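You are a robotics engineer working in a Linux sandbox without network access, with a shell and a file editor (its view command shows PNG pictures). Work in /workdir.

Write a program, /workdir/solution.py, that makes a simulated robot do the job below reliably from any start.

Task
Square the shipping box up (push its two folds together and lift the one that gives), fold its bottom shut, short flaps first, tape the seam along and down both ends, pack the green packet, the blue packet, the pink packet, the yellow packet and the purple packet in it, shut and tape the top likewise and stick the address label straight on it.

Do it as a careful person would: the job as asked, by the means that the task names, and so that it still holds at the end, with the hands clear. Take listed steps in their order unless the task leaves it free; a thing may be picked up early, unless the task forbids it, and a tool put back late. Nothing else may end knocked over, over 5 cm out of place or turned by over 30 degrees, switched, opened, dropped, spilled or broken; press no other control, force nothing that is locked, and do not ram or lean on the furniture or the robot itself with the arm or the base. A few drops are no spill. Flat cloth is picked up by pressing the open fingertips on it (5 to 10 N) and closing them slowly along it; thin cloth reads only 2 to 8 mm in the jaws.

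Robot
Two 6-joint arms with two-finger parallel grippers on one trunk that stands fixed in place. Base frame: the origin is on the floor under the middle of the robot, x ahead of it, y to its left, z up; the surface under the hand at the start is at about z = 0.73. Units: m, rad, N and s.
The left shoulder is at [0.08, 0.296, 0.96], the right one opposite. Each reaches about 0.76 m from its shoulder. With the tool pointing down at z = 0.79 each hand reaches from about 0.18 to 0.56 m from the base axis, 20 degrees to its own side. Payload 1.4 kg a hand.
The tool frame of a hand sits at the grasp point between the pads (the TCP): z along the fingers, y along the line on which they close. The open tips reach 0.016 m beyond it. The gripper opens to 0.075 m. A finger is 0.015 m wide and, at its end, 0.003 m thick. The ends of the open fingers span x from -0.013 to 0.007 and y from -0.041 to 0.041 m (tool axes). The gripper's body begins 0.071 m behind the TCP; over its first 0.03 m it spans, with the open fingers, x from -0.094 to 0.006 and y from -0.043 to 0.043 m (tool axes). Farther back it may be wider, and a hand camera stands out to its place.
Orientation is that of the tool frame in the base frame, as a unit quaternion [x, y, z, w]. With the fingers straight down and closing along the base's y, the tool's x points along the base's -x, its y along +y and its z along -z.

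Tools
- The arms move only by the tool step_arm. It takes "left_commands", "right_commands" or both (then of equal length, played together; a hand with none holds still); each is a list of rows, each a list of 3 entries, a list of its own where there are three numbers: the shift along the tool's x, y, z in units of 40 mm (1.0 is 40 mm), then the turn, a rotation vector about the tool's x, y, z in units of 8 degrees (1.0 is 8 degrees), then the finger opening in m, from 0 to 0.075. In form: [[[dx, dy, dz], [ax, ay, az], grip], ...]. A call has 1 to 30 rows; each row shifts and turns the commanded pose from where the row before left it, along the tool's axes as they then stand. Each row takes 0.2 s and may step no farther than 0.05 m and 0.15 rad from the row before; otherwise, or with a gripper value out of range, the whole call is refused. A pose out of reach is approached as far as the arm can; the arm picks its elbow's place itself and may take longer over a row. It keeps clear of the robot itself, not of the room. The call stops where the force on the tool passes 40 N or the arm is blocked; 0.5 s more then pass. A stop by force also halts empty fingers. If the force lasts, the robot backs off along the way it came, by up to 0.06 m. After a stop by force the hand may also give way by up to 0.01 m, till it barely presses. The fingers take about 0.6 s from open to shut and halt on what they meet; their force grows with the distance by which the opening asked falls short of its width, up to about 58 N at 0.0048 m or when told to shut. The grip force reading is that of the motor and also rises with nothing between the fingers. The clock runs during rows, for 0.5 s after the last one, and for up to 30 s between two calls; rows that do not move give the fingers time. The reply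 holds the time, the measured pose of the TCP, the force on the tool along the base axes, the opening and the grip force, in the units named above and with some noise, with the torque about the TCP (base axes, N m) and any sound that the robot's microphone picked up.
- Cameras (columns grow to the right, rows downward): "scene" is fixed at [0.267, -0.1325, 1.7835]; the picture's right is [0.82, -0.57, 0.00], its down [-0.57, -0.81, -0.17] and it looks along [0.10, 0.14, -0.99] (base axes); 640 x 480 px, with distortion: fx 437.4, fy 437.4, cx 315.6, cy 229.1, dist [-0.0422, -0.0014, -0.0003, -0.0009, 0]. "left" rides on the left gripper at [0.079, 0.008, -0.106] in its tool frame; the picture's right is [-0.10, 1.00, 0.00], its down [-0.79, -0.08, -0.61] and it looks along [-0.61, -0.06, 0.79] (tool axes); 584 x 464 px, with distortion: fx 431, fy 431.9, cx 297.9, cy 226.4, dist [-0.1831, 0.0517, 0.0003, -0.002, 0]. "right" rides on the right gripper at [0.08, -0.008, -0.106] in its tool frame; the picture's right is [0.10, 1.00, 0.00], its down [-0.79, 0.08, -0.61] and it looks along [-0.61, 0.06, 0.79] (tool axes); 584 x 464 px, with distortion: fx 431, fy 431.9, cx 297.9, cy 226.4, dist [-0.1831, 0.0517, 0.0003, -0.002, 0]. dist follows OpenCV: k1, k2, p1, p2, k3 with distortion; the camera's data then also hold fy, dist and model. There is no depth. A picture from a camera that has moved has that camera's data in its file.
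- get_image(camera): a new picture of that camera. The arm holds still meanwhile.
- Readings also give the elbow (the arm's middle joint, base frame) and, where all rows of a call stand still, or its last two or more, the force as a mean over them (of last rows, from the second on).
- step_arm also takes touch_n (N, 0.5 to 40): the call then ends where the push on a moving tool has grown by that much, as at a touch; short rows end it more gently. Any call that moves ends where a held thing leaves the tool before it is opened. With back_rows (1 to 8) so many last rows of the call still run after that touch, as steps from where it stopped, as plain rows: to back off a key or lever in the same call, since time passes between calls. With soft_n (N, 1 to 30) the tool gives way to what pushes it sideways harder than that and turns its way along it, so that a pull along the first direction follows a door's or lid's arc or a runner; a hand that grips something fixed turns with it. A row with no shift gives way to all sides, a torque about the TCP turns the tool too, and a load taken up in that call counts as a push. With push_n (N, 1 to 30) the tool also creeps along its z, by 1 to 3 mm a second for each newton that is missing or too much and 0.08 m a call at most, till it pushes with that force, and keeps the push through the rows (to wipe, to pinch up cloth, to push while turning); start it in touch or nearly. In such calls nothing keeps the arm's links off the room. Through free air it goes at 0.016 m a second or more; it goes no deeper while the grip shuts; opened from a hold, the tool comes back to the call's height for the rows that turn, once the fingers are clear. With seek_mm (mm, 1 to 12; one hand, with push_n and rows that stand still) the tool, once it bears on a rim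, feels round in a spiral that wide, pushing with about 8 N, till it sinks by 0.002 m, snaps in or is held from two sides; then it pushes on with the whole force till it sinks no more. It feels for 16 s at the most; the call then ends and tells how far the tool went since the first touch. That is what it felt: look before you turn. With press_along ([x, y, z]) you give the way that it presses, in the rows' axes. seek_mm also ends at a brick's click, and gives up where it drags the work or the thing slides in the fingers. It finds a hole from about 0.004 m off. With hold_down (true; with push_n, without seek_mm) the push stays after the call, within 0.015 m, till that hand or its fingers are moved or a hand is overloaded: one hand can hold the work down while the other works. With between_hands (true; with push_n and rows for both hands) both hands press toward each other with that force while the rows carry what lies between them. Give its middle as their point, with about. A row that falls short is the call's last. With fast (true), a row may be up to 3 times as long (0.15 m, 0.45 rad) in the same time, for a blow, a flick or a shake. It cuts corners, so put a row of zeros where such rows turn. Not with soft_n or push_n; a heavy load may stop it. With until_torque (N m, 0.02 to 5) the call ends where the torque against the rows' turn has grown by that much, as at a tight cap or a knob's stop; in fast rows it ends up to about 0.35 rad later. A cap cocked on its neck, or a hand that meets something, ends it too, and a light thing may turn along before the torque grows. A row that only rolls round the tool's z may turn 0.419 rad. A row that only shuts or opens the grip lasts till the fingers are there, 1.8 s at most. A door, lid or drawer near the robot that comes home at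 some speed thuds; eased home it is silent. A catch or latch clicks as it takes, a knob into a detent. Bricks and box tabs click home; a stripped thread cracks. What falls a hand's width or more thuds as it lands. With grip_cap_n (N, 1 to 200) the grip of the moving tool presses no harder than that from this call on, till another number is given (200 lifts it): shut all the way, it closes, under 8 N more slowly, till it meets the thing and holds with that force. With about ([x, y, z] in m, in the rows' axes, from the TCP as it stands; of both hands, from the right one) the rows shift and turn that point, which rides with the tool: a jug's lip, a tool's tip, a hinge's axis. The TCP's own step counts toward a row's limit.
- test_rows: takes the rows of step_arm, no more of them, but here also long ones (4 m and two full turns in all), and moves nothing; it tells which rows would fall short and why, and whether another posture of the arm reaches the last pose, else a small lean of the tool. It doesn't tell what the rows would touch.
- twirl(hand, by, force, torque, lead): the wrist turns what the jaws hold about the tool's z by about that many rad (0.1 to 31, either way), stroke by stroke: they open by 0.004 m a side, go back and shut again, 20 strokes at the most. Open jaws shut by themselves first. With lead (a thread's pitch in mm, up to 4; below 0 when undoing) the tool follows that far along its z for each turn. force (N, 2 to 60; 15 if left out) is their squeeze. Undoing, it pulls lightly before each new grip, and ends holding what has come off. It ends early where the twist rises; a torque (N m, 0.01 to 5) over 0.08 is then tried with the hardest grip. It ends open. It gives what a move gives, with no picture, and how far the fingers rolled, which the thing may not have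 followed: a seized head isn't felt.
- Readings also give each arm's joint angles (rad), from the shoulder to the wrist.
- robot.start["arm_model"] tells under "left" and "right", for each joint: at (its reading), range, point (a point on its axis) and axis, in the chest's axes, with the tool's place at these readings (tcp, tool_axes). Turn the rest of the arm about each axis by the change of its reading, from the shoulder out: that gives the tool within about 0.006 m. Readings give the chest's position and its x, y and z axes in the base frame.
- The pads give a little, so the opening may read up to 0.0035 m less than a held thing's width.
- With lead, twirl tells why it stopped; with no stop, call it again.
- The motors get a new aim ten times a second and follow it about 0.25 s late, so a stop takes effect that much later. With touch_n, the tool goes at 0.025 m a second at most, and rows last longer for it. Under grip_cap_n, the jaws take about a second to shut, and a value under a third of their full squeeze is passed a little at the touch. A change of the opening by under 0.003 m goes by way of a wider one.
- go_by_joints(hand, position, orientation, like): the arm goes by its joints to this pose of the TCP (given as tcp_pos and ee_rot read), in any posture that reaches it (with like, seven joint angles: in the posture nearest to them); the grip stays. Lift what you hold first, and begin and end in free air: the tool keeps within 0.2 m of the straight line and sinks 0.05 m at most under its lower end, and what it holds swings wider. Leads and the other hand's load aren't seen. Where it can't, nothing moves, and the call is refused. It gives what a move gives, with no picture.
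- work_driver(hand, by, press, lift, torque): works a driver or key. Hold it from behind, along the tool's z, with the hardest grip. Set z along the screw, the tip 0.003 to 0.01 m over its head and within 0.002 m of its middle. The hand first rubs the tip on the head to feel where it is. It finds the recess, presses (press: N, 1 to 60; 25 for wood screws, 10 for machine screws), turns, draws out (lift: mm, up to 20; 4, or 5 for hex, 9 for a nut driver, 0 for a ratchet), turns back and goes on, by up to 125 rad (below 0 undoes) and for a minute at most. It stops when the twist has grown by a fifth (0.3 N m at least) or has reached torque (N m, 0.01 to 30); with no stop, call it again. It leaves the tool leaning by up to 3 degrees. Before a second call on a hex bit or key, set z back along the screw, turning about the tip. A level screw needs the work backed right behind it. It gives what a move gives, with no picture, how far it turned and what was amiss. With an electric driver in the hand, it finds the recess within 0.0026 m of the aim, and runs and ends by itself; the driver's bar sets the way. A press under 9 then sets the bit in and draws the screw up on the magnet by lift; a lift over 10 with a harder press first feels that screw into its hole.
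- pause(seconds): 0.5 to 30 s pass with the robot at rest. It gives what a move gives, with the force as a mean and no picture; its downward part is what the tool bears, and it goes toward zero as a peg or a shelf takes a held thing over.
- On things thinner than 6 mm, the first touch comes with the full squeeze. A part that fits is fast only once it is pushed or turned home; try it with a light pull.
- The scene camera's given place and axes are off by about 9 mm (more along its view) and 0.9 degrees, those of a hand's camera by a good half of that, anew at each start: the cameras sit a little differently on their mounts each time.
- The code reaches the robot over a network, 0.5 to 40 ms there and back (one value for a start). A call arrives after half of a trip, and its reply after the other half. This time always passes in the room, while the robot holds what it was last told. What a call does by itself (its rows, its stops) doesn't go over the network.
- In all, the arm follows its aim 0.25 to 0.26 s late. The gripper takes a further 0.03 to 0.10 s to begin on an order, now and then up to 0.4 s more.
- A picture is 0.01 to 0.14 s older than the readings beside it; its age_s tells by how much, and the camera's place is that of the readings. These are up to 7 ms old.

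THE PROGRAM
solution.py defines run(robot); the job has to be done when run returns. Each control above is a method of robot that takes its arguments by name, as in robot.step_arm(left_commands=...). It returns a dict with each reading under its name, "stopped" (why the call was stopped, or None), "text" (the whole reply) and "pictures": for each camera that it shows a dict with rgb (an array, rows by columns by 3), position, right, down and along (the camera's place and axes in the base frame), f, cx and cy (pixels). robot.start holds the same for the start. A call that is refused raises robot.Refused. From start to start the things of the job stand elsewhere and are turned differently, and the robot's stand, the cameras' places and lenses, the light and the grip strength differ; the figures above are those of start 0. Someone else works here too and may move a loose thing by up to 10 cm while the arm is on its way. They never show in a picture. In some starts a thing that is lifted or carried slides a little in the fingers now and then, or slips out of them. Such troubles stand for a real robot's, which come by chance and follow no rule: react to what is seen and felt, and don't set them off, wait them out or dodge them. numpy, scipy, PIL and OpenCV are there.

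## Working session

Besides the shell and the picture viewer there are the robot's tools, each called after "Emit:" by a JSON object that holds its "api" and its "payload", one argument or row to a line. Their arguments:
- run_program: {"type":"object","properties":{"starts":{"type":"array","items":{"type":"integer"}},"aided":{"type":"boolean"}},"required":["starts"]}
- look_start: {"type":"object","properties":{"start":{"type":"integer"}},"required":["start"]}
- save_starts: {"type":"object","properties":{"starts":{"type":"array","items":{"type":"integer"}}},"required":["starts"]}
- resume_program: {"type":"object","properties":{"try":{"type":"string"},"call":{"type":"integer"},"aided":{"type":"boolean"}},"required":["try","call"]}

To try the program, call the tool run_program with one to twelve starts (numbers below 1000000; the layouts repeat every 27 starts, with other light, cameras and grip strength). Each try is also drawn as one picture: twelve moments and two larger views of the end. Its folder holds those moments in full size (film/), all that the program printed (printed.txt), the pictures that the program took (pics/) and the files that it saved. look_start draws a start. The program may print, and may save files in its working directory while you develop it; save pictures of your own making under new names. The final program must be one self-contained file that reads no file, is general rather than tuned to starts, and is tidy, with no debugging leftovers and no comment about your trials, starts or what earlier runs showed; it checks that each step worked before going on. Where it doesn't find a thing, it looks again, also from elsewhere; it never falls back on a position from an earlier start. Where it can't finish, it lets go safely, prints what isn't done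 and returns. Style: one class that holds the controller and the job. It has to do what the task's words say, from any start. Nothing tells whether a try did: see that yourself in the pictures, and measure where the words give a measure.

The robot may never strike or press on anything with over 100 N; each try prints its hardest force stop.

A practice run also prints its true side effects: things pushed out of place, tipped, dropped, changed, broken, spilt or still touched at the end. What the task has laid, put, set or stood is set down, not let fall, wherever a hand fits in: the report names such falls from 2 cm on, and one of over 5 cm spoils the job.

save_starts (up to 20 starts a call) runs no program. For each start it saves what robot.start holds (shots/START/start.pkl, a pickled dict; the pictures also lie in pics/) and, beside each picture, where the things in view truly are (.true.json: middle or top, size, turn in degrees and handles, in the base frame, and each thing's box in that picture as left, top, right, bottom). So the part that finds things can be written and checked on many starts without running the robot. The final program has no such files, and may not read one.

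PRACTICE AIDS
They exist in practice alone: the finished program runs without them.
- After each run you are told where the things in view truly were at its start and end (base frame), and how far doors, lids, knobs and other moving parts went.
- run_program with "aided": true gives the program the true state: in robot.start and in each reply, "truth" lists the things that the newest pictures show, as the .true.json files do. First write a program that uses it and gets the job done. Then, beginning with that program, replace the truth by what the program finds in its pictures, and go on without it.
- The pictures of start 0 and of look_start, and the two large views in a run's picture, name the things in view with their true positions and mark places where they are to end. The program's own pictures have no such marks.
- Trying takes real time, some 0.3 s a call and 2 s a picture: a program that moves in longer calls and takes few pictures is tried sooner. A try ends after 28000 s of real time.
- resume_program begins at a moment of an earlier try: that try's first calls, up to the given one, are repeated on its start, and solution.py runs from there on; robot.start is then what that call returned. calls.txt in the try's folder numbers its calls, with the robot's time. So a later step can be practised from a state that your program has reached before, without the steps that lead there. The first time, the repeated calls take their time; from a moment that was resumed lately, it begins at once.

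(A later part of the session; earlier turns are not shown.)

```bash
cd /workdir; cat src/45_square.py src/50_turn.py src/55_flaps.py
```

```text
    # ---------------------------------------------------------------- squaring

    @staticmethod
    def fold_frame(box):
        """The point on the table under the lying box's left fold, and axes that run ahead, to the left and up."""
        frame = about(Z, heading(box.rot[:, 0]) - 90)
        return np.r_[box.centre[:2], TABLE] + frame @ Y * (LENGTH + WIDTH * np.cos(np.radians(box.skew))) / 2, frame

    def on_folds(self, box, skew, tilt, force=0.0, out=0.0, lifts=(0.0045, 0.0045), down=0.0):
        """Waypoints for shut fingertips that push the two folds together, with the box so skewed and its front wall so tilted.

        As it opens, the box is drawn toward the middle, where the right arm can follow it.
        """
        origin, frame = self.fold_frame(box)
        left = LENGTH * np.array([0, np.cos(np.radians(tilt)), np.sin(np.radians(tilt))])
        right = WIDTH * np.array([0, -np.cos(np.radians(skew - tilt)), np.sin(np.radians(skew - tilt))])
        drawn = np.clip(origin[1] - 0.3, 0, 0.115) * np.clip((skew - max(30, box.skew)) / 60, 0, 1)
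        hinge, apart, opened = origin - frame @ Y * (LENGTH + drawn), unit(left - right), np.clip((skew - 20) / 100, 0, 1.1)
        return dict(left=touch(hinge + frame @ (left + apart * [1, 1, 0] * out + Z * lifts[0]),
                               frame @ leaning(10, -27 - 13 * opened, 15), 0.0, -frame @ apart * force - Z * down),
                    right=touch(hinge + frame @ (right - apart * out + Z * lifts[1]),
                                frame @ leaning(24 - 4 * opened, 29 + opened, -18), 0.0, frame @ apart * force - Z * down))

    def plan_square(self, box, but=()):
        """How well both arms can follow the folds of a lying box."""
        ways, skew = partial(self.on_folds, box), box.skew * (box.skew > 20)
        steps = [ways(skew, 0, 0, 0.02 if skew else 0.012, (0.03, 0.03)), ways(skew, 0), ways(max(skew, 38), 14), ways(75, 19),
                 ways(135, 33), ways(88, 0.7, 0, 0.035)]
        scenes = [self.blocks(but=["box", *but])] * len(steps)
        return {hand: Choice(*self.rate(hand, [step[hand] for step in steps], scenes), None) for hand in HANDS}

    def lay_out(self):
        """Bring the flat box to where it can be squared, with the gun out of the way."""
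        def states(x, y, yaw):
            return self.slid(x, y, yaw + 90 - heading(self.box.rot[:, 0]))

        def room(*values):
            way = states(*values)
            squared = self.lying_box(*way[-1].centre[:2], values[2], 90)
            return min(self.box_room(way, ["gun"]), self.box_room([squared], ["gun"]),
                       *(choice.score for choice in self.plan_square(way[-1], ["gun"]).values()))

        low, high = np.array([0.31, 0.13, -15]), np.array([0.44, 0.29, 15])
        for lenience in (0.25, 0.35, 0.45):
            here = (*self.box.centre[:2], heading(self.box.rot[:, 0]) - 90)
            values = self.best_of(lambda floor, *values: (room(*values), None, None), low, high, (0.385, 0.2, 0), 200,
                                  cost=0.3 / (high - low)).values
            stay = room(*here) > min(room(*values), 1) - lenience and np.all((low - 0.015 < here) & (here < high + 0.015))
            way = states(*(here if stay else values))
            self.stow_gun(max(self.fold_frame(box)[0][1] for box in way) + 0.08)
            if stay:
                return
            self.slide_flat(way)

    def slide_flat(self, states):
        """Press on the flat box with both hands and draw it over the table."""
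        start, end = self.fold_frame(states[0]), self.fold_frame(states[-1])

        def route(x, y, *angles):
            draw = unit(end[0] - start[0] + (end[1] - start[1]) @ [x, y, 0] + 1e-9) * 2.2 - Z * 3.5
            return [touch(origin + frame @ [x, y, z], frame @ leaning(*angles), 0.0, push) for (origin, frame), z, push in (
                (start, 0.04, 0 * Z), (start, 0.018, 0 * Z), (start, 0.009, -3.5 * Z), (start, 0.009, draw), (end, 0.009, draw),
                (end, 0.009, -2 * Z), (end, 0.04, 0 * Z))]

        scenes, cost = [self.blocks(but=["box"])] * 7, np.array([2, 2, 0, 0, 0])
        choices = dict(left=self.choose("left", route, [-0.09, -0.1, 0, -20, -40], [0.0, -0.03, 40, 30, 40], scenes,
                                        first=[-0.03, -0.04, 15, 0, 0], cost=cost),
                       right=self.choose("right", route, [-0.09, -0.37, 0, -20, -40], [0.0, -0.24, 40, 30, 40], scenes,
                                         first=[-0.03, -0.28, 15, 20, 0], cost=cost))
        self.approach("box", **choices)
        self.box, self.maybe = states[-1], []
        for part, speed in ((slice(1, 2), 0.08), (slice(2, 3), 0.02), (slice(3, None), 0.05)):
            self.move(speed, **{hand: choice.route[part] for hand, choice in choices.items()})
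        self.take_stock()

    def span(self):
        return np.linalg.norm(self.tips("left") - self.tips("right"))

    def pop_open(self, ways, height):
        """Push the flat box's folds together and lift them till the walls give. The right fingertip goes so high on its fold."""
        self.move_both(0.02, [ways(0, 0, 0, 0.012, (0.002, 0.002), 2)])
        level = np.array([self.tips(hand)[2] for hand in HANDS]) - TABLE + [0.0, height]
        lifted = partial(ways, 0, 0, out=0.003, lifts=level + [0.03, 0.026])
        self.move_both(0.02, [ways(0, 0, 0, 0.012, level + 0.001), ways(0, 0, 1, 0.003, level), ways(0, 0, 5, 0.003, level)])
        for speed, force in ((0.04, 7), (0.1, 12)):
            if self.span() > 0.395:
                self.move_both(speed, [lifted(force)])
        before = self.span()
        if before > 0.395:
            self.move_both(0.06, [lifted(27)] * 2 + [ways(27, 11, 22), ways(38, 14, 11)])
            if 0.33 < self.span() < before - 0.008:
                return True
            if self.span() > 0.33:
                self.move_both(0.06, [ways(0, 0, 5, 0.003, level + 0.01), ways(0, 0, 2, 0.003, level + 0.001), ways(0, 0, 0, 0.014, level + 0.003)])
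        self.move_both(0.08, [ways(0, 0, 0, 0.014, (0.04, 0.04))])
        return False

    def open_box(self, height):
        """Open the box far beyond square and hold it there till the creases have set, so that it springs back to square."""
        self.approach("box", **self.plan_square(self.box))
        box, ways = self.box, partial(self.on_folds, self.box)
        self.maybe = [self.lying_box(*np.mean([way.place[:2] for way in ways(skew, 0).values()], 0), heading(box.rot[:, 0]) - 90, skew)
                      for skew in (2, 30, 50, 70, 110, 90)]
        if box.skew > 20:
            self.move_both(0.04, [ways(box.skew, 0, 0, 0.015), ways(box.skew, 0, 3), ways(box.skew + 5, 10, 4)])
        elif not self.pop_open(ways, height):
            return
        self.move_both(0.09, [ways(*step) for step in ((55, 16, 6), (75, 19, 4), (95, 23, 3), (115, 28, 3), (135, 33, 4))
                              if step[0] > box.skew + 10])
        self.state = self.robot.pause(seconds=8)
        self.move_both(0.09, [ways(120, 26, 2), ways(108, 17, 1.5), ways(96, 6, 1), ways(90, 0.7, 0.3), ways(88, 0.7, 0, 0.035),
                              ways(88, 0.7, 0, 0.035, (0.025, 0.025))])
        self.box = self.maybe.pop()

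    def square(self):
        """Square the box up; it ends lying on its front wall."""
        self.take_stock()
        for height in (0.006, 0.0075, 0.0045, 0.006):
            if self.box.skew > 82 or abs(self.box.rot[2, 2]) > 0.5:
                return
            if self.box.skew < 20:
                self.lay_out()
            self.open_box(height)
            self.take_stock()
        self.check(self.box.skew > 82, "the box doesn't stay square")

    # ---------------------------------------------------------------- turning the box

    def rolled(self, pair, x, y, bearing):
        """States of the box as it is lifted, rolled a quarter turn away and set down, with its axis on a new bearing."""
        box, axis = self.box, self.box.rot[:, int(pair == LONG)]
        axis = axis * np.sign(axis[1])
        return [self.set_on_table(box._replace(centre=box.centre + ([x, y, 0] - box.centre) * share,
                                               rot=about(Z, (bearing - heading(axis)) * share) @ about(axis, 90 * share) @ box.rot), lift)
                for share, lift in zip(ROLLING, LIFTS)]

    def plan_roll(self, pair, states):
        """Routes that hold the box between two walls as in a lathe: open fingertips drive it and shut ones are a pivot.

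        Till flaps keep the box square, the driving fingertips have to lie across the creases.
        """
        scenes, raised = [self.blocks(state) for state in states], 0.015 * (pair == LONG and abs(self.box.rot[2, 2]) < 0.5)
        grips = {hand: [(centre + rot @ [0, raised, CARD / 2 + 0.025 * (k in (0, len(states) - 1))], rot)
                        for k, (centre, rot, _) in enumerate(self.panels(state)[self.side_for(hand, pair)] for state in states)]
                 for hand in HANDS}

        def drive(hand, spin, *leans):
            return [touch(point, rot @ about(Z, spin) @ about(Y, 180 + np.interp(share, [0, 1], leans)), OPEN)
                    for (point, rot), share in zip(grips[hand], ROLLING)]

        def pivot(hand, spin, across, down):
            return [touch(point, about(Z, heading(-rot[:, 2]) + across) @ about(Y, 90 + down) @ about(Z, spin), 0.0)
                    for point, rot in grips[hand]]

        plans = []
        for driver in HANDS:
            resting = self.choose(OTHER[driver], partial(pivot, OTHER[driver]), [-110, -35, 0], [110, 35, 40], scenes, tries=200)
            for spin, play in ((90, 30), (-90, 30)) if pair == SHORT else ((0, 60), (-110, 60), (110, 60)):
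                plans.append({OTHER[driver]: resting, driver: self.choose(
                    driver, partial(drive, driver), [spin - play, -42, -42], [spin + play, 42, 42], scenes, tries=150)})
                if plans[-1][driver].score >= min(resting.score, 0.9):
                    break
            if min(choice.score for choice in plans[-1].values()) > 0.9:
                break
        return max(plans, key=lambda plan: min(choice.score for choice in plan.values()))

    def roll_box(self, pair, first):
        """Roll the box a quarter turn, to a place near a first choice."""
        _, values, choices = self.find_spot(lambda *values: self.box_room(self.rolled(pair, *values)),
                                            lambda *values: self.plan_roll(pair, self.rolled(pair, *values)),
                                            [0.31, 0.08, first[2] - 15], [0.45, 0.26, first[2] + 15], first)
        self.carry_box(choices, self.rolled(pair, *values)[-1])

    def carry_box(self, choices, result):
        """Squeeze the box between both hands and take it along their routes."""
        self.approach("box", **choices)
        self.box, self.maybe = result, [self.box]
        routes = {hand: choice.route for hand, choice in choices.items()}
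        pressed = {hand: [way._replace(push=unit(far.place + far.rot[:, 2] * 0.015 - way.place - way.rot[:, 2] * 0.015) * SQUEEZE)
                          for way, far in zip(routes[hand], routes[OTHER[hand]])] for hand in HANDS}
        self.move(0.04, **{hand: [routes[hand][1], pressed[hand][1]] for hand in HANDS})
        self.move(0.08, **{hand: route[2:-1] for hand, route in pressed.items()})
        self.move(0.05, **{hand: route[-2:] for hand, route in routes.items()})
        self.take_stock()

    def stand_on_top(self):
        """Turn the squared box till its bottom is up."""
        self.square()
        if self.box.rot[2, 2] > -0.5:
            self.roll_box(SHORT, (0.38, 0.15, 90))
        self.check(self.box.rot[2, 2] < -0.5, "the box hasn't turned")

    def turn_over(self):
        """Turn the box onto an end wall and on till it stands on its bottom."""
        self.take_stock()
        if self.box.rot[2, 2] < -0.5:
            self.roll_box(LONG, (0.39, 0.16, 107))
        if abs(self.box.rot[2, 2]) < 0.5:
            self.roll_box(LONG, (0.38, 0.11, 115))
        self.check(self.box.rot[2, 2] > 0.5, "the box hasn't turned")

    def plan_steer(self, states):
        """The best route for either hand that pinches an upright long flap and slides the box."""
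        states = [states[0], *states, states[-1]]
        scenes, plans = [self.blocks(state) for state in states], []

        def route(index, spin, along, lean):
            return [touch(centre + rot @ [along, FLAP / 2 - depth, 0], axes(-rot[:, 1], rot[:, 2] * spin) @ about(Y, lean), 0.04)
                    for (centre, rot, _), depth in zip((self.upper_flap(state, index) for state in states), [-0.025] + [0.02] * 5 + [-0.025])]

        for hand in HANDS:
            for index in LONG:
                plans += [(hand, self.choose(hand, partial(route, index, spin), [-0.08, -60], [0.08, 60], scenes, tries=40)) for spin in (1, -1)]
        return dict([max(plans, key=lambda plan: plan[1].score)])

    def steer(self, x, y, swing):
        """Slide the box to a place, swinging it round: by an upright long flap, or else between both hands."""
        if self.flap_angle(LONG) > 20:
            states = self.slid(x, y, swing, ROLLING)
            return self.carry_box(self.plan_roll(LONG, states), states[-1])
        states = self.slid(x, y, swing)
        (hand, choice), = self.plan_steer(states).items()
        if choice.score < 0.5:
            states = self.slid(*states[2].centre[:2], swing / 2)
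            (hand, choice), = self.plan_steer(states).items()
        self.approach("box", **{hand: choice})
        self.box, self.maybe = states[-1], states[:-1:2]
        self.move(0.07, **{hand: choice.route[1]})
        self.fingers(4, **{hand: 0.0})
        self.move(0.1, wait=1, **{hand: [way._replace(opening=0.0) for way in choice.route[2:-1]]})
        self.fingers(3, **{hand: 0.04})
        self.move(0.1, **{hand: choice.route[-1]})
        self.take_stock()

    def bring_box(self, low, high, first, fit, plan):
        """Steer the box to a place and a heading of its seam where it has room and is fit for the work, unless it is so already.

        fit() rates the box's place quickly and plan() finds routes for it. Returns those for the place it ends in.
        """
        def states(x, y, bearing):
            return self.slid(x, y, bearing - heading(self.seam()[1][:, 0]))

        def room(*values):
            way = states(*values)
            with self.supposing(way[-1]):
                suited = fit()
            return min(self.box_room(way), suited)

        def routes(*values):
            with self.supposing(states(*values)[-1]):
                return plan()

        wanted = 0.6
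        for _ in range(4):
            if fit() > wanted:
                choices = plan()
                if min(choice.score for choice in choices.values()) > wanted:
                    return choices
            score, first, _ = self.find_spot(room, routes, low, high, first)
            wanted = min(wanted, score - 0.25)
            self.check(score > 0, "there is no room to work on the box")
            self.steer(*first[:2], first[2] - heading(self.seam()[1][:, 0]))
        raise Setback("the box doesn't get to its place")

    # ---------------------------------------------------------------- flaps

    def fold_tracks(self, pair, onward):
        """States of the box as two facing flaps fold together, and for each hand the point of its flap and the push on it.

        The pushes cancel. They trail the flaps' turn, so that the flap that stands more upright bears the greater moment.
        """
        angles = np.maximum((0, 0, 14, 30, 48, *onward), self.flap_angle(pair))
        states, reach = [self.with_flaps(pair, angle) for angle in angles], REACH[pair[0]]
        tracks = {hand: [] for hand in HANDS}
        for k, (state, angle) in enumerate(zip(states, angles)):
            for hand in HANDS:
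                centre, rot, half = self.upper_flap(state, self.side_for(hand, pair))
                push = rot @ [0, np.interp(angle, [0, 30, 60, 100], [0.1, 0.5, 0.5, 0.0]), -1] * np.interp(angle, *CREASE) * (k > 1)
                tracks[hand].append((centre + rot @ [0, reach - FLAP / 2, 0.003 if k else 0.025], push * 2 * half[0] / reach))
        return states, tracks

    def bend(self, hand, pair):
        """How far a flap is folded, by the place of the fingertips on it."""
        centre, rot, _ = self.upper_flap(self.with_flaps(pair, 0), self.side_for(hand, pair))
        _, up, outward = (self.tips(hand) - centre) @ rot + Y * FLAP / 2
        return np.degrees(np.arctan2(-outward, up))

    def plan_fold(self, hand, pair, states, track, others):
        """A route on which the shut fingertips follow a track on their flap."""
        outward = self.panels(self.box)[self.side_for(hand, pair)][1][:, 2]
        along = cross(Z, outward)
        angles = np.array([state.flaps[self.upper_end(), pair[0]] for state in states])

        def route(spin, twist, *leans):
            inward, sideways = np.interp(angles, [0, 92, 145], leans[:3]), np.interp(angles, [0, 92, 145], leans[3:])
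            return [touch(point, about(outward, sideways[k]) @ about(along, inward[k]) @ axes(-Z, along)
                          @ about(Z, spin + twist * angles[k] / angles[-1]), 0.0, push) for k, (point, push) in enumerate(track)]

        scenes, plans = [self.blocks(state) for state in states], []
        for spin in (165, 90, 150, 0, -90):
            plans.append(self.choose(hand, route, [spin - 45, -40, 40, 10, -15, -45, -45, -30], [spin + 45, 40, 70, 60, 40, 45, 45, 30],
                                     scenes, others, first=[spin, 0, 52, 40, 18, 0, 0, 0], tries=250))
            if plans[-1].score > 0.85:
                break
        return max(plans, key=lambda plan: plan.score)

    def plan_short(self):
        """Routes for both hands; the first keeps to its own side of the box."""
        states, tracks = self.fold_tracks(SHORT, (72, 92, (92 + OVERFOLD) / 2, OVERFOLD))
        middle, frame = self.seam()
        fence = np.array([(*middle + frame @ [0.016, b, h], 0, 0) for b in np.arange(-0.08, 0.09, 0.02) for h in np.arange(0, 0.2, 0.02)])
        right = self.plan_fold("right", SHORT, states, tracks["right"], [fence] * len(states))
        return dict(right=right, left=self.plan_fold("left", SHORT, states, tracks["left"], [self.body("right", q, 0.0) for q in right.path]))

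    def fold_short(self):
        """Fold both short flaps and hold them far down inside till they stay."""
        self.take_stock()
        if self.flap_angle(SHORT) >= 90:
            return
        choices = self.bring_box([0.32, 0.04, 68], [0.41, 0.22, 100], (0.36, 0.11, 82), lambda: 1.0, self.plan_short)
        self.approach("box", **choices)
        routes, hold = {hand: choice.route for hand, choice in choices.items()}, 15 if self.flap_angle(SHORT) else 10
        self.move(0.07, **{hand: route[1:] for hand, route in routes.items()})
        bends = [self.bend(hand, SHORT) for hand in HANDS]
        bent = min(bends) > OVERFOLD - 14
        if bent:
            self.state = self.robot.pause(seconds=hold)
        self.box = self.with_flaps(SHORT, 90)._replace(skew=90) if bent else self.with_flaps(SHORT, 0.5 * min(bends))
        self.move(0.1, **{hand: [way._replace(push=np.zeros(3)) for way in route[-2:3:-1] + route[:1] * (hold > 10)]
                          for hand, route in routes.items()})
        self.check(bent, "the short flaps don't go down")
        self.take_stock()

    def astride(self, point, slant, pitch, push=np.zeros(3), opening=0.0, tilt=0.0):
        """The right hand with its right fingertip on a point and the other, raised by a tilt, toward the far side of the seam."""
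        tool = self.seam()[1] @ about(Z, slant) @ about(X, tilt) @ about(Y, 90 + pitch)
        return touch(point + tool[:, 1] * opening / 2, tool, opening, np.r_[push, cross(tool @ [0, -opening / 2, 0.015], push)])

    def plan_long(self):
        """Routes for both hands; the right one ends with its fingers spread on both flaps, clear of the tape's start.

        Fingertips stick on card, so the hand tilts to lift the one that travels as the fingers spread.
        """
        states, tracks = self.fold_tracks(LONG, (68, 90, 90, 90, 90))
        along = self.seam()[1][:, 0]
        shares = [state.flaps[self.upper_end(), LONG[0]] / 90 for state in states]
        openings, tilts = [0.0] * (len(states) - 2) + [SPREAD] * 2, [0] * (len(states) - 3) + [10, 10, 0]

        def route(shift, slant, pitch, first_slant, first_pitch):
            return [self.astride(point + along * shift, np.interp(share, [0, 1], [first_slant, slant]),
                                 np.interp(share, [0, 1], [first_pitch, pitch]), push * (1 + 0.015 * tilt), opening, tilt)
                    for (point, push), share, opening, tilt in zip(tracks["right"], shares, openings, tilts)]

        right = self.choose("right", route, [0.0, 42, 42, 55, 10], [0.08, 54, 75, 90, 25], [self.blocks(state) for state in states],
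                            [None] * (len(states) - 1) + [self.gun_sweep(slice(6))], first=[0.05, 50, 62, 65, 18], tries=400,
                            cost=np.array([1, 0.003, 0.008, 0, 0]))
        left = self.plan_fold("left", LONG, states, [(point + along * right.values[0], push) for point, push in tracks["left"]],
                              [self.body("right", q, opening) for q, opening in zip(right.path, openings)])
        return dict(right=right, left=left)

    def fold_long(self, choices):
        """Fold both long flaps and leave the right hand holding them. They catch on short flaps that have sprung back."""
        self.approach("box", **choices)
        left, right = choices["left"].route, choices["right"].route
        self.move(0.06, left=left[1:5], right=right[1:5])
        if min(self.bend(hand, LONG) for hand in HANDS) < 25:
            self.move(0.08, left=left[1::-1], right=right[1::-1])
            self.box = self.with_flaps(SHORT, 65)
            raise Setback("the long flaps catch on the short ones")
        self.box, self.springy = self.with_flaps(LONG, 90), self.flap_angle(LONG) < 90
        self.move(0.06, left=left[5:7], right=right[5:7])
        self.check(min(self.bend(hand, LONG) for hand in HANDS) > 75, "the long flaps don't shut")
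        hold = self.bear_down("right", right[-1], 13.5)
        self.move(0.06, right=[Way(*(a + (b - a) * share for a, b in zip(*right[7:9]))) for share in np.minimum(np.arange(8) / 5, 1)] + [hold])
        self.hold_down = hold
        off = left[-1]._replace(push=np.zeros(3))
        self.move(0.06, left=[off, off._replace(place=off.place - off.rot[:, 2] * 0.02 + Z * 0.01)])
```

```bash
cd /workdir; cat src/60_gun.py src/65_tape.py src/70_pack.py
```

```text
    # ---------------------------------------------------------------- the tape gun

    @staticmethod
    def gun_grasp(lean, backward):
        """The TCP and the tool's axes in the gun's frame."""
        return touch(HANDLE, leaning(lean, 0, 180 * backward))[:2]

    def hold_gun(self, place, tool):
        """Note that the left hand holds the gun, with its TCP and its axes so in the gun's frame."""
        ring = np.array([(np.cos(a), np.sin(a), 0) for a in np.arange(0, 6.28, 0.524)])
        outline = np.vstack([ROLL + ring * ROLL_RADIUS, [(0.1, -0.05, 0), (0.127, -0.026, 0), (-0.02, -0.035, 0)]])
        points = np.vstack([outline + Z * GUN_HEIGHT, outline - Z * GUN_HEIGHT])
        want = np.minimum(BERTH, 0.06 * np.linalg.norm((points - ROLLER)[:, :2], axis=1))
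        balls = np.vstack([np.c_[points, 0 * want, want], [(*ROLLER + Z * z, ROLLER_RADIUS, 0) for z in (-0.018, 0.018)],
                           [(u, -0.0175, 0, 0.016, 0.01) for u in (-0.14, -0.11, -0.08)]])
        balls[:, :3] = (balls[:, :3] - place) @ tool
        self.gun_hold, self.holding["left"], self.cargo["left"] = (place, tool), "gun", balls
        self.load["left"] = (GUN_MASS, (GUN_BALANCE - place) @ tool)

    def gun_way(self, place, rot, point=np.zeros(3), push=np.zeros(3)):
        """The waypoint that brings a point of the held gun to a place, pushing there."""
        arm = rot @ (point - self.gun_hold[0])
        return Way(place - arm, rot @ self.gun_hold[1], 0.0, np.r_[push, cross(arm, push)])

    def gun_pose(self):
        place, tool = self.pose("left")
        rot = tool @ self.gun_hold[1].T
        return place - rot @ self.gun_hold[0], rot

    def plan_grasps(self, *grasps, floor=-np.inf):
        """The route through grasps of the gun, each from above; they are given as its pose, a lean and whether it is backward."""
        route = [Way(centre + rot @ place + Z * height, rot @ tool, 0.05)
                 for (centre, rot), *grasp in grasps for place, tool in [self.gun_grasp(*grasp)] for height in (0.07, 0.0)]
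        return self.rate("left", route, [self.blocks(but=["gun"])] * len(route), None, floor)

    def take_gun(self, choice):
        """Grasp the gun by its handle and lift it."""
        self.approach("gun", left=choice)
        centre, rot = self.things["gun"]
        self.move(0.08, left=choice.route[1])
        self.fingers(5, left=0.0)
        self.check(0.015 < self.state["left_finger_gap"] < 0.028, "the fingers have missed the gun's handle")
        place, tool = self.pose("left")
        place, tool = rot.T @ (place - centre), rot.T @ tool
        self.hold_gun(np.array([place[0], HANDLE[1], place[2]]), axes(tool[:, 2] * [1, 0, 1], Y * tool[1, 1]))
        self.move(0.05, left=self.gun_way(centre + Z * 0.06, rot))

    def lay_gun(self, centre, rot):
        self.travel("left", self.posture("left", *self.gun_way(centre + Z * 0.07, rot)[:2]), speed=0.15)
        self.move(0.06, left=self.gun_way(centre + Z * 0.016, rot))
        self.move(0.02, left=self.gun_way(centre - Z * 0.002, rot))
        centre, rot = self.gun_pose()
        self.things["gun"] = np.r_[centre[:2], HEIGHTS["gun"]], about(Z, heading(rot[:, 0]))
        self.let_go("left")
        self.fingers(2, left=0.0)
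        self.fingers(4, left=0.05)
        place, tool = self.target("left")
        self.move(0.08, left=Way(place + Z * 0.07, tool))

    def gun_reach(self, pose):
        """How well the hand can grasp the gun if it lies so."""
        return max(self.plan_grasps((pose, lean, backward))[0] for backward, leans in LEANS.items() for lean in np.linspace(*leans, 4))

    def ready_grasp(self):
        return Choice(*self.plan_grasps((self.things["gun"], BACKWARD_LEAN, True)), None)

    def stow_gun(self, left_of):
        """See that the gun lies to the left of a line and, if that can be, so that the hand can take it backward for taping."""
        def outline(pose):
            return self.edge_points(placed(SOLIDS["gun"], *pose), 0.025)[0]

        def pose(x, y, yaw):
            centre, rot = np.array([x, 0.0, HEIGHTS["gun"]]), about(Z, yaw)
            return centre + Y * (left_of + y - outline((centre, rot))[:, 1].min()), rot

        def judge(ready, backward, floor, lean, *values):
            there = pose(*values)
            room = min(self.clearance(placed(SOLIDS["gun"], *there), ["gun"]), (outline(there)[:, 0].min() - self.edge) / BERTH)
            score, route, path = self.plan_grasps((self.things["gun"], lean, backward), (there, lean, backward),
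                                                  *[(there, BACKWARD_LEAN, True)] * ready, floor=np.inf if room < floor else floor)
            return min(score, room), route, path

        if "gun" in self.lost:
            self.take_stock("gun")
        if self.gun_reach(self.things["gun"]) < 0.4:
            self.drag("gun", self.gun_reach)
        clear = outline(self.things["gun"])[:, 1].min() > left_of - 0.025
        if clear and self.ready_grasp().score > 0.5:
            return
        for ready, backward in ((True, False), (True, True), (False, False), (False, True))[:2 if clear else 4]:
            least, most = LEANS[backward]
            choice = self.best_of(partial(judge, ready, backward), [least, 0.33, 0, -100], [most, 0.58, 0.08, 30], [20, 0.48, 0, -30], 400)
            if choice.score > 0.35:
                self.take_gun(choice)
                self.lay_gun(*pose(*choice.values[1:]))
                return
        self.check(clear, "there is no place for the gun")

    def return_gun(self):
        """Put the gun back where it lay."""
        def judge(backward, floor, lean):
            return self.plan_grasps((self.things["gun"], lean, backward), (self.gun_home, lean, backward), floor=floor)

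        for _ in range(4):
            self.take_stock("gun")
            (centre, rot), (home, home_rot) = self.things["gun"], self.gun_home
            if np.linalg.norm(centre - home) < 0.02 and np.linalg.norm(turn_of(rot @ home_rot.T)) < 0.2:
                return
            choice = max((self.best_of(partial(judge, backward), [least], [most], [20], 30) for backward, (least, most) in LEANS.items()),
                         key=lambda choice: choice.score)
            if choice.score > 0.2:
                self.take_gun(choice)
                self.lay_gun(*self.gun_home)
            else:
                self.stow_gun(self.box.centre[1] + 0.25)
        raise Setback("the gun doesn't get back to its place")

    # ---------------------------------------------------------------- taping

    def roller_way(self, along, height, tilt, normal=0.0, force=0.0):
        """The gun, nose down and tilted, with its roller on a point of the box; the surface's normal is turned from upright."""
        middle, frame = self.seam()
        outward = frame @ about(Y, normal) @ Z
        rot = frame @ about(Z, self.veer * np.clip(along / END, 0, 1)) @ about(Y, -tilt) @ np.column_stack([-Z, -X, Y])
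        return self.gun_way(middle + frame @ [along, 0, height] + outward * ROLLER_RADIUS, rot, ROLLER, -outward * force)

    def tape_route(self):
        """The gun's poses from the near wall over the top to the far wall, the cut and the way back."""
        tail = TAILS[self.upper_end()]
        return [self.roller_way(*place) for place in (
            (-END - 0.014, 0.05, 0, -90), (-END - 0.014, -tail, 0, -90), (-END, -tail, 0, -90), (-END, 0.014, 0, -90), (-END + 0.03, 0, 0),
            (-0.06, 0, 0), (0, 0, -10), (0.06, 0, -25), (0.085, 0, LAST_TILT), (END + 0.018, 0.01, LAST_TILT), (END, -tail, LAST_TILT, 90),
            (END + 0.02, -tail, CUT_TILT, 90), (END + 0.02, 0.015, CUT_TILT, 90))]

    def tape_room(self):
        """How much room the gun and its arm would have to tape the box where it stands."""
        with self.supposing(self.with_flaps([0, 1, 2, 3], 90), True):
            route = self.tape_route()
            return self.rate("left", route, [self.blocks()] * len(route))[0]

    def gun_sweep(self, part):
        """The balls that the left arm and the gun fill on a part of the taping route."""
        with self.supposing(self.box, True):
            return np.vstack([self.body("left", self.inverse("left", *way[:2]), 0.022) for way in self.tape_route()[part]])

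    def plan_hold(self):
        """A way for the right hand to hold the box down beside the gun's track."""
        middle, frame = self.seam()

        def route(along, *angles):
            return [self.astride(middle + frame @ [along, -0.062, height], *angles) for height in (0.025, 0.002)]

        return self.choose("right", route, [-0.04, 40, 30], [0.03, 110, 70], [self.blocks(self.with_flaps([0, 1, 2, 3], 90))] * 2,
                           [self.gun_sweep(slice(5, None))] * 2, first=[-0.03, 85, 35])

    def roller(self):
        """Where the roller's axle is, along the seam, across it and above it."""
        (middle, frame), (centre, rot) = self.seam(), self.gun_pose()
        return (centre + rot @ ROLLER - middle) @ frame

    def roll_tape(self, speed, *places):
        """Roll through places on the box. Returns what was heard: tape rips off the roll, and a strip ends with a snap."""
        self.sounds = []
        self.move(speed, left=[self.roller_way(*place) for place in places])
        return self.sounds

    def tape_seam(self):
        """Roll the tape up the near wall, along the seam and down the far wall, and cut it. The right hand holds the box.

        Under pressure the roller would jump at the box's edges and leave gaps, so it is lifted round them.
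        """
        tail, hold = TAILS[self.upper_end()], self.plan_hold()
        self.travel("left", self.posture("left", *self.tape_route()[0][:2]), speed=0.15)
        self.move(0.08, left=self.tape_route()[1])
        near = self.roll_tape(0.03, (-END, -tail, 0, -90), (-END, -tail, 0, -90, WALL_PRESS))
        near += self.roll_tape(0.03, (-END, -0.017, 0, -90, WALL_PRESS))
        wall = self.roller()[0] + ROLLER_RADIUS
        top = self.roll_tape(0.05, (wall, -0.017, 0, -90), (wall - 0.002, 0.014, 0, -90), (wall + 0.014, 0.002, 0))
        top += self.roll_tape(0.04, (wall + 0.014, 0, 0), (wall + 0.014, 0, 0, 0, TOP_PRESS))
        self.check(self.roller()[2] > -0.005, "the roller didn't get onto the box")
        top += self.roll_tape(0.05, (-0.06, 0, 0, 0, TOP_PRESS))
        self.check("rip" in top, "the tape doesn't take")
        self.springy, self.hold_down, level = False, None, self.roller()[2] - ROLLER_RADIUS
        place, tool = self.target("right")
        self.move(0.12, right=[Way(place, tool), Way(place + Z * 0.02, tool), hold.route[0], self.bear_down("right", hold.route[1], 12)])
        top += self.roll_tape(0.05, (0, 0, -10, 0, TOP_PRESS), (0.06, 0, -25, 0, TOP_PRESS), (0.085, 0, LAST_TILT, 0, TOP_PRESS))
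        last = END - 0.012 - (self.roller()[0] - 0.085)
        top += self.roll_tape(0.03, (last, 0, LAST_TILT, 0, TOP_PRESS))
        far = self.roll_tape(0.05, (last, level, LAST_TILT), (END + 0.018, level, LAST_TILT), (END + 0.004, level - 0.014, LAST_TILT, 90))
        far += self.roll_tape(0.04, (END, level - 0.014, LAST_TILT, 90), (END, level - 0.014, LAST_TILT, 90, WALL_PRESS))
        self.check(self.roller()[2] < level + 0.005, "the roller didn't get over the far edge")
        far += self.roll_tape(0.03, (END, -tail, LAST_TILT, 90, WALL_PRESS))
        cut = self.roll_tape(0.04, (END, -tail, CUT_TILT, 90, 2.0))
        self.move(0.08, left=self.tape_route()[-2:])
        self.move(0.12, right=hold.route[::-1])
        self.check("rip" in near and "rip" in far + cut and top.count("rip") >= 6 and "snap" not in top + far, "the tape has a gap")

    def ready_gun(self):
        self.stow_gun(self.box.centre[1] + 0.32)
        self.check(self.ready_grasp().score > 0.2, "the gun doesn't lie ready")

    def aim_tape(self):
        """See where the box has got to under the hand that holds it, and let the gun veer as far as its reach needs."""
        views = self.peek("left", self.seam()[0] + Z * 0.005, 0.3)
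        self.check(self.follow("box", views + [self.look("scene")], 0.0)[0] > 0.25, "the box isn't in sight")
        for self.veer in (0, 3, 6, 9):
            if self.tape_room() > 0.8:
                return
        if self.tape_room() < 0.3:
            self.hold_down = None
            raise Setback("the seam is out of the gun's reach")

    def seal(self):
        """Shut the long flaps of the upper end over the short ones and tape them."""
        if not self.hold_down:
            self.veer = 0
            self.fold_short()
            choices = self.bring_box([0.3, 0.03, 15], [0.47, 0.22, 50], ((0.37, 0.06, 29), (0.425, 0.08, 32))[self.upper_end()],
                                     self.tape_room, lambda: dict(self.plan_long(), hold=self.plan_hold()))
            self.ready_gun()
            self.fold_long({hand: choices[hand] for hand in ("right", "left")})
        self.aim_tape()
        self.ready_gun()
        self.take_gun(self.ready_grasp())
        self.tape_seam()

    # ---------------------------------------------------------------- packing

    def plan_pick(self, name, hand, pose, tries=100):
        """The best grasp across a packet's width, as upright as may be."""
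        (centre, rot), (_, width, height) = pose, PACKETS[name]

        def route(spin, lean, off, side):
            tool = rot @ about(Z, spin + off) @ leaning(lean, side)
            point = centre + Z * (height / 2 - BITE) + tool[:, 2] * [0.008, 0.008, 0]
            return [touch(point + Z * up, tool, width + 0.022) for up in (0.045, 0.0)]

        scenes = [self.blocks(but=[name])] * 2
        return max((self.choose(hand, partial(route, spin), [-35, -18, -12], [52, 18, 12], scenes, first=[0, 0, 0],
                                tries=tries, cost=np.array([0.003, 0.005, 0.01])) for spin in (0, 180)),
                   key=lambda choice: choice.score)

    def plan_place(self, name, hand):
        """A way down into the box till the packet's lowest edge is on its slot, or as little above it as may be, and on to any shove."""
        (middle, frame), (_, width, height), (*slot, turned) = self.seam(), PACKETS[name], SLOTS[name]

        def route(spin, lean, side, yaw, across, hover, first_lean, first_side, *entry):
            lying = frame @ about(Z, turned + yaw)
            tool, first = (lying @ about(X, s) @ about(Y, -a) @ leaning(0, 0, spin) for a, s in ((lean, side), (first_lean, first_side)))
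            edge = -Y * np.sign(side) * width / 2
            point = edge + about(X, side) @ (Z * (height - BITE) - edge) + X * 0.008 * np.sin(np.radians(lean))
            down, over = self.inside(*np.add(slot, [0, across, hover])) + lying @ point, middle + frame @ [*entry, FLAP + 0.05]
            twist = turn_of(first.T @ tool)
            return [touch(over + (down - over) * share, first @ turn(twist * min(1.0, 1.5 * share)), width + 0.008)
                    for share in (0, 0.25, 0.5, 0.78, 1)] + [
                touch(self.inside(0, *step[:2]), frame @ about(Y, -lean) @ leaning(0, 0, spin), step[2]) for step in SHOVES.get(name, ())]

        most = np.array([45, 28, 8, 0.004, 0.012, 45, 40, 0.06, 0.04])
        return max((self.choose(hand, partial(route, spin), -most * (np.arange(9) != 4), most, first=np.zeros(9), tries=800,
                                cost=np.array([0.001, 0.003, 0.005, 10, 5, 0.0005, 0.0005, 0.3, 0.3])) for spin in (0, 180)),
                   key=lambda choice: choice.score)

    def drag(self, name, worth):
        """Press on a thing, on its roll if it is the gun, and draw it to where its pose is worth most."""
        (centre, rot), scene = self.things[name], self.blocks(but=[name])
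        (middle, _, half), press = (SOLIDS[name][1], 9.0) if name == "gun" else (SOLIDS[name][0], 3.5)
        outline = self.edge_points(placed(SOLIDS[name], centre, rot), 0.02)[0] * [1, 1, 0] + Z * (TABLE + 0.02)

        def free(shift):
            gaps = [self.gaps(outline + shift * share, scene).min() for share in np.linspace(0, 1, 7)]
            return min(gaps) > min(0.012, gaps[0] - 0.001) and centre[0] + shift[0] > self.edge + 0.05

        def route(shift, u, v, spin, yaw, lean, last_lean):
            point, draw = centre + rot @ (middle + [u, v, half[2]]), unit(shift) * 5 * (name == "gun") - Z * press
            return [touch(point + shift * share + Z * up, about(Z, yaw) @ about(Y, 180 - lean - (last_lean - lean) * share) @ about(Z, spin),
                          0.0, push) for share, up, push in ((0, 0.025, 0 * Z), (0, 0.003, 0 * Z), (0, 0.001, -press * Z), (0.5, 0.001, draw),
                                                             (1, 0.001, draw), (1, 0.001, 0 * Z), (1, 0.025, 0 * Z))]

        shifts = [about(Z, yaw) @ X * length for length in (0.04, 0.08, 0.12, 0.17) for yaw in range(0, 360, 20)]
        shifts = [shift for shift in shifts if shift[0] < 0.05 and free(shift)]
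        worths = [min(worth((centre + shift, rot)), 1.0) - np.linalg.norm(shift) for shift in shifts]
        plans = []
        for k in np.argsort(worths)[::-1][:12]:
            for hand in self.free_hands():
                ahead = heading(centre - ARM_ROOT * [1, SIDE[hand], 1])
                plan = self.choose(hand, partial(route, shifts[k]), [-0.6 * half[0], -0.4 * half[1], -180, ahead - 60, 0, 0],
                                   [0.6 * half[0], 0.4 * half[1], 180, ahead + 60, 65, 65], tries=250, cost=np.array([4, 8, 0, 0, 0, 0]))
                plans.append((min(plan.score, 0.6), worths[k], hand, plan, shifts[k]))
            if max(plan[0] for plan in plans) >= 0.6:
                break
        score, _, hand, plan, shift = max(plans, key=lambda plan: plan[:2], default=(0,) * 5)
        self.check(score > 0.25, "the %s is out of reach" % NAMES[name])
        self.approach(name, **{hand: plan})
        self.move(0.025, **{hand: plan.route[1:3]})
        self.move(0.06, **{hand: plan.route[3:]})
        self.things[name] = (centre + shift, rot)
        self.take_stock(name)

    def grasp(self, name, hand, pick):
        """Grasp a packet and lift it."""
        self.approach(name, **{hand: pick})
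        self.move(0.06, **{hand: pick.route[1]})
        self.fingers(3, dict(grip_cap_n=22), **{hand: 0.0})
        self.check(abs(self.state[hand + "_finger_gap"] - PACKETS[name][1]) < 0.008, "the fingers have missed the " + NAMES[name])
        (centre, rot), (tcp, tool) = self.things[name], self.pose(hand)
        corners = np.array([(u, v, w) for u in (-1, 0, 1) for v in (-1, 1) for w in (-1, 1)]) * PACKETS[name] / 2 @ rot.T + centre
        self.holding[hand], self.way_back = name, pick.route
        self.cargo[hand] = np.c_[(corners - tcp) @ tool, np.zeros((len(corners), 2))]
        self.move(0.08, **{hand: pick.route[0]._replace(opening=0.0)})

    def set_down(self, hand, route):
        """Set a packet down along a route, and open the fingers. The loosened jaws let it turn flat as it lands."""
        self.travel(hand, self.posture(hand, *route[0][:2]))
        way_in = [way._replace(opening=0.0) for way in route]
        self.move(0.12, **{hand: way_in[:-1]})
        self.check(self.state[hand + "_finger_gap"] > 0.015, "a packet has slipped out of the fingers")
        self.move(0.04, 1, dict(grip_cap_n=4), **{hand: way_in[-1]})
        self.let_go(hand)
        self.move(0.1, 2, dict(grip_cap_n=200), **{hand: route[-1]})

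    def in_box(self, name):
        return np.all(np.abs((self.things[name][0] - self.box.centre) @ self.box.rot)[:2] < (LENGTH / 2, WIDTH / 2))

    def pack_room(self):
        """How well the box stands for packing: across the robot's front, where both hands reach down into it."""
        off = np.abs([self.box.centre[0] - 0.355, self.box.centre[1] - 0.09, heading(self.seam()[1][:, 0]) - 79]) / [0.03, 0.06, 8]
        return 1.5 - 0.5 * off.max()

    def fetch(self, name):
        """Carry a packet from the table into its slot, with whichever hand does it best."""
        places = {hand: self.plan_place(name, hand) for hand in HANDS}
        wanted = np.clip(max(place.score for place in places.values()) - 0.05, 0.05, 0.35)
        places = {hand: place for hand, place in places.items() if place.score > wanted}
        self.check(places, "there is no way into the box for the " + NAMES[name])
        for drags in range(5):
            picks = {hand: self.plan_pick(name, hand, self.things[name]) for hand in places}
            hand = max(picks, key=lambda hand: min(picks[hand].score, places[hand].score + 0.2))
            if picks[hand].score > 0.5 or drags == 4:
                break
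            self.drag(name, lambda pose: max(self.plan_pick(name, hand, pose, tries=24).score for hand in places))
        self.park(OTHER[hand])
        self.grasp(name, hand, picks[hand])
        way_in, shove, (along, across, height, turned) = places[hand].route[:5], places[hand].route[5:], SLOTS[name]
        self.set_down(hand, way_in)
        across = np.sign(across) * ((WIDTH - PACKETS[name][1]) / 2 - 0.002) if shove else across
        self.things[name] = self.inside(along, across, height + PACKETS[name][2] / 2), self.seam()[1] @ about(Z, turned)
        if shove:
            self.move(0.08, 2, **{hand: [way_in[3], shove[0]]})
            self.move(0.05, 2, **{hand: shove[1:-1]})
        self.move(0.14, **{hand: (shove[-1:] or way_in[3:4]) + way_in[2::-1]})
        self.park(hand)

    def pack(self, name):
        """See a packet into the box. The flaps may hide it there; then it counts as packed if it isn't anywhere else."""
        self.take_stock()
        if not self.packed and not self.in_box(name):
            self.bring_box([0.32, 0.05, 68], [0.4, 0.2, 90], (0.35, 0.09, 80), self.pack_room, self.plan_short)
        if name in self.lost and not self.in_box(name):
            self.take_stock(name)
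        if not self.in_box(name):
            self.fetch(name)
        self.lost.add(name)
        self.follow(name, [self.look("scene")], 0.0)
        self.lost.discard(name)
        self.check(self.in_box(name), "the %s isn't in the box" % NAMES[name])
        centre, rot = self.things.pop(name)
        self.packed[name] = (self.box.rot.T @ (centre - self.box.centre), self.box.rot.T @ rot)
```

```bash
cd /workdir; cat src/75_label.py src/80_job.py
```

```text
    # ---------------------------------------------------------------- the label

    @staticmethod
    def nip(point, frame, pitch, opening):
        """The jaws one above the other, pitched down along the frame's x, with the lower fingertip on a point."""
        tool = frame @ about(Y, 90 + pitch) @ about(Z, -90)
        return touch(point + tool[:, 1] * np.sign(tool[2, 1]) * opening / 2, tool, opening)

    def take_label(self):
        """Pinch the end that overhangs the feeder and peel the label off."""
        centre, rot = self.things["label"]

        def route(pitch):
            return [self.nip(centre + rot @ [along - LABEL[0] / 2, 0, height], rot, pitch, opening) for along, height, opening in (
                (-0.025, -0.018, 0.045), (PINCH - 0.002, -0.02, 0.045), (PINCH - 0.001, -0.004, 0.02), (PINCH - 0.001, -0.002, 0.0),
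                (PINCH + 0.02, 0.07, 0.0), (PINCH + 0.02, 0.13, 0.0))]

        choice = self.choose("right", route, [38], [72], [self.blocks(but=["label"])] * 6, first=[40], tries=40, cost=0.01)
        self.approach("label", right=choice)
        self.move(0.035, 3, right=choice.route[1:4])
        self.move(0.05, right=choice.route[4:])
        self.travel("right", PARK, speed=0.15)
        self.check(not self.locate("label", [self.look("scene")], self.things["label"], 0.01).sure, "the label is still on its feeder")
        self.fixed += placed(SOLIDS["label"][:1], *self.things.pop("label"))
        self.holding["right"] = "label"

    def stick_label(self):
        """Lay the label on a long flap, free end first, press it down, let go and pat it all over."""
        (middle, frame), free = self.seam(), LABEL[0] - PINCH

        def laying(spot, pitch):
            return [self.nip(spot + frame @ (X * (LABEL[0] / 2 - back) - about(Y, angle) @ X * free + Z * up), frame, pitch, opening)
                    for angle, back, up, opening in ((55, 0, 0.04, 0), (55, 0, 0, 0), (40, 0, 0, 0), (25, 0, 0, 0), (8, 0, 0, 0),
                                                     (8, 0, 0, 0.016), (8, 0.035, 0, 0.016), (8, 0.05, 0.05, 0.016))]

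        def patting(spot, *angles):
            return [touch(spot + frame @ [along, 0, up], frame @ leaning(*angles), 0.04)
                    for along in (0.03, 0.0, -0.025, -0.045, 0.045) for up in (0.025, 0.001)]

        plans = []
        for side in (1, -1):
            spot = middle + frame @ Y * side * 0.041
            lay = self.choose("right", partial(laying, spot), [36], [52], first=[40], tries=12, cost=0.02)
            pat = self.choose("left", partial(patting, spot), [-30, -45, -15], [30, 10, 15], first=[-10, -10, 0], cost=0.003,
                              others=[self.body("right", lay.path[5], 0.016)] * 2 + [None] * 8, tries=100)
            plans.append((min(lay.score, pat.score, 0.7) + 0.05 * side, spot, lay, pat))
        _, spot, lay, pat = max(plans, key=lambda plan: plan[0])
        self.approach("box", right=lay)
        self.move(0.04, right=lay.route[1:5])
        self.travel("left", pat.path[0], 0.04)
        for k, (over, on) in enumerate(zip(pat.route[::2], pat.route[1::2])):
            self.move(0.1, left=over)
            self.move(0.04, 1, left=[on, self.bear_down("left", on, 6)])
            if k == 0:
                self.let_go("right")
                self.things["label"] = spot, frame
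                self.move(0.05, 3, right=lay.route[5])
                self.move(0.05, right=lay.route[6:])
                self.park("right")
            self.move(0.06, left=[on, over])

    def label_box(self):
        """Stick the label on the box's top, and see that it lies there straight."""
        self.take_stock()
        if "label" in self.things and not self.in_box("label"):
            self.take_label()
        if self.holding["right"]:
            self.stick_label()
        self.take_stock("label")
        self.check(self.in_box("label") and abs(self.things["label"][1][:, 0] @ self.box.rot[:, 1]) < 0.15, "the label isn't straight on the box")
        del self.things["label"]

    # ---------------------------------------------------------------- the job

    def recover(self, keep_hold=False):
        """Take the strain off the arms, draw them back and clear them. The right hand may keep its hold on the flaps."""
        if not keep_hold or self.hold_down and np.linalg.norm(self.pose("right")[0] - self.hold_down.place) > 0.03:
            self.hold_down = None
        for hand, name in self.holding.items():
            if name in self.things and self.state[hand + "_finger_gap"] < 0.01:
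                self.things[name] = np.r_[self.tips(hand)[:2], HEIGHTS[name]], self.things[name][1]
                self.lost.add(name)
                self.let_go(hand)
        with suppress(Setback):
            self.send({hand: [(self.joints(hand), 0.0 if self.holding[hand] else np.clip(self.state[hand + "_finger_gap"] + 0.008, 0.02, OPEN),
                               np.zeros(6))] * 5 for hand in self.free_hands()}, grip_cap_n=200)
        for hand in self.free_hands():
            place, rot = self.target(hand)
            if np.abs(self.goal[hand] - PARK).max() > 0.1:
                with suppress(Setback):
                    self.move(0.08, **{hand: Way(place - rot[:, 2] * 0.025 + Z * 0.02, rot)})
        if self.springy and not self.hold_down:
            self.box, self.springy = self.with_flaps(LONG, SPRUNG), False
        self.clear_hands()

    def clear_hands(self):
        """Put down what the hands hold, and park them."""
        for hand in sorted(HANDS, key=lambda hand: self.holding[hand] is not None):
            if self.holding[hand] == "gun":
                self.lay_gun(*self.things["gun"])
            elif self.holding[hand] in PACKETS:
                self.set_down(hand, self.way_back)
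            self.park(hand)

    def attempt(self, title, step):
        """Carry out a step; after a setback, recover and try it again. Returns whether it worked."""
        for count in range(TRIES):
            try:
                if count:
                    self.recover(keep_hold=count != 4)
                step()
                return True
            except Exception as trouble:
                print("%s: %s" % (title, trouble))
        with suppress(Exception):
            self.recover()
        return False

    def work(self):
        steps = [("finding the things", self.get_bearings), ("squaring the box", self.stand_on_top),
                 ("sealing the bottom", self.seal), ("laying the tape gun down", self.clear_hands), ("turning the box over", self.turn_over),
                 *(("packing the " + NAMES[name], partial(self.pack, name)) for name in PACKETS),
                 ("sealing the top", self.seal), ("laying the tape gun down", self.clear_hands), ("sticking the label", self.label_box)]
        while steps and self.attempt(*steps[0]):
            del steps[0]
        if self.gun_home and not self.attempt("putting the gun back", self.return_gun):
            steps.append(("putting the gun back", None))
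        self.attempt("clearing the hands", self.park)
        print("Not done: " + ", ".join(title for title, _ in steps) if steps else "The box is packed, taped and labelled.")


def run(robot):
    BoxPacker(robot).work()
```

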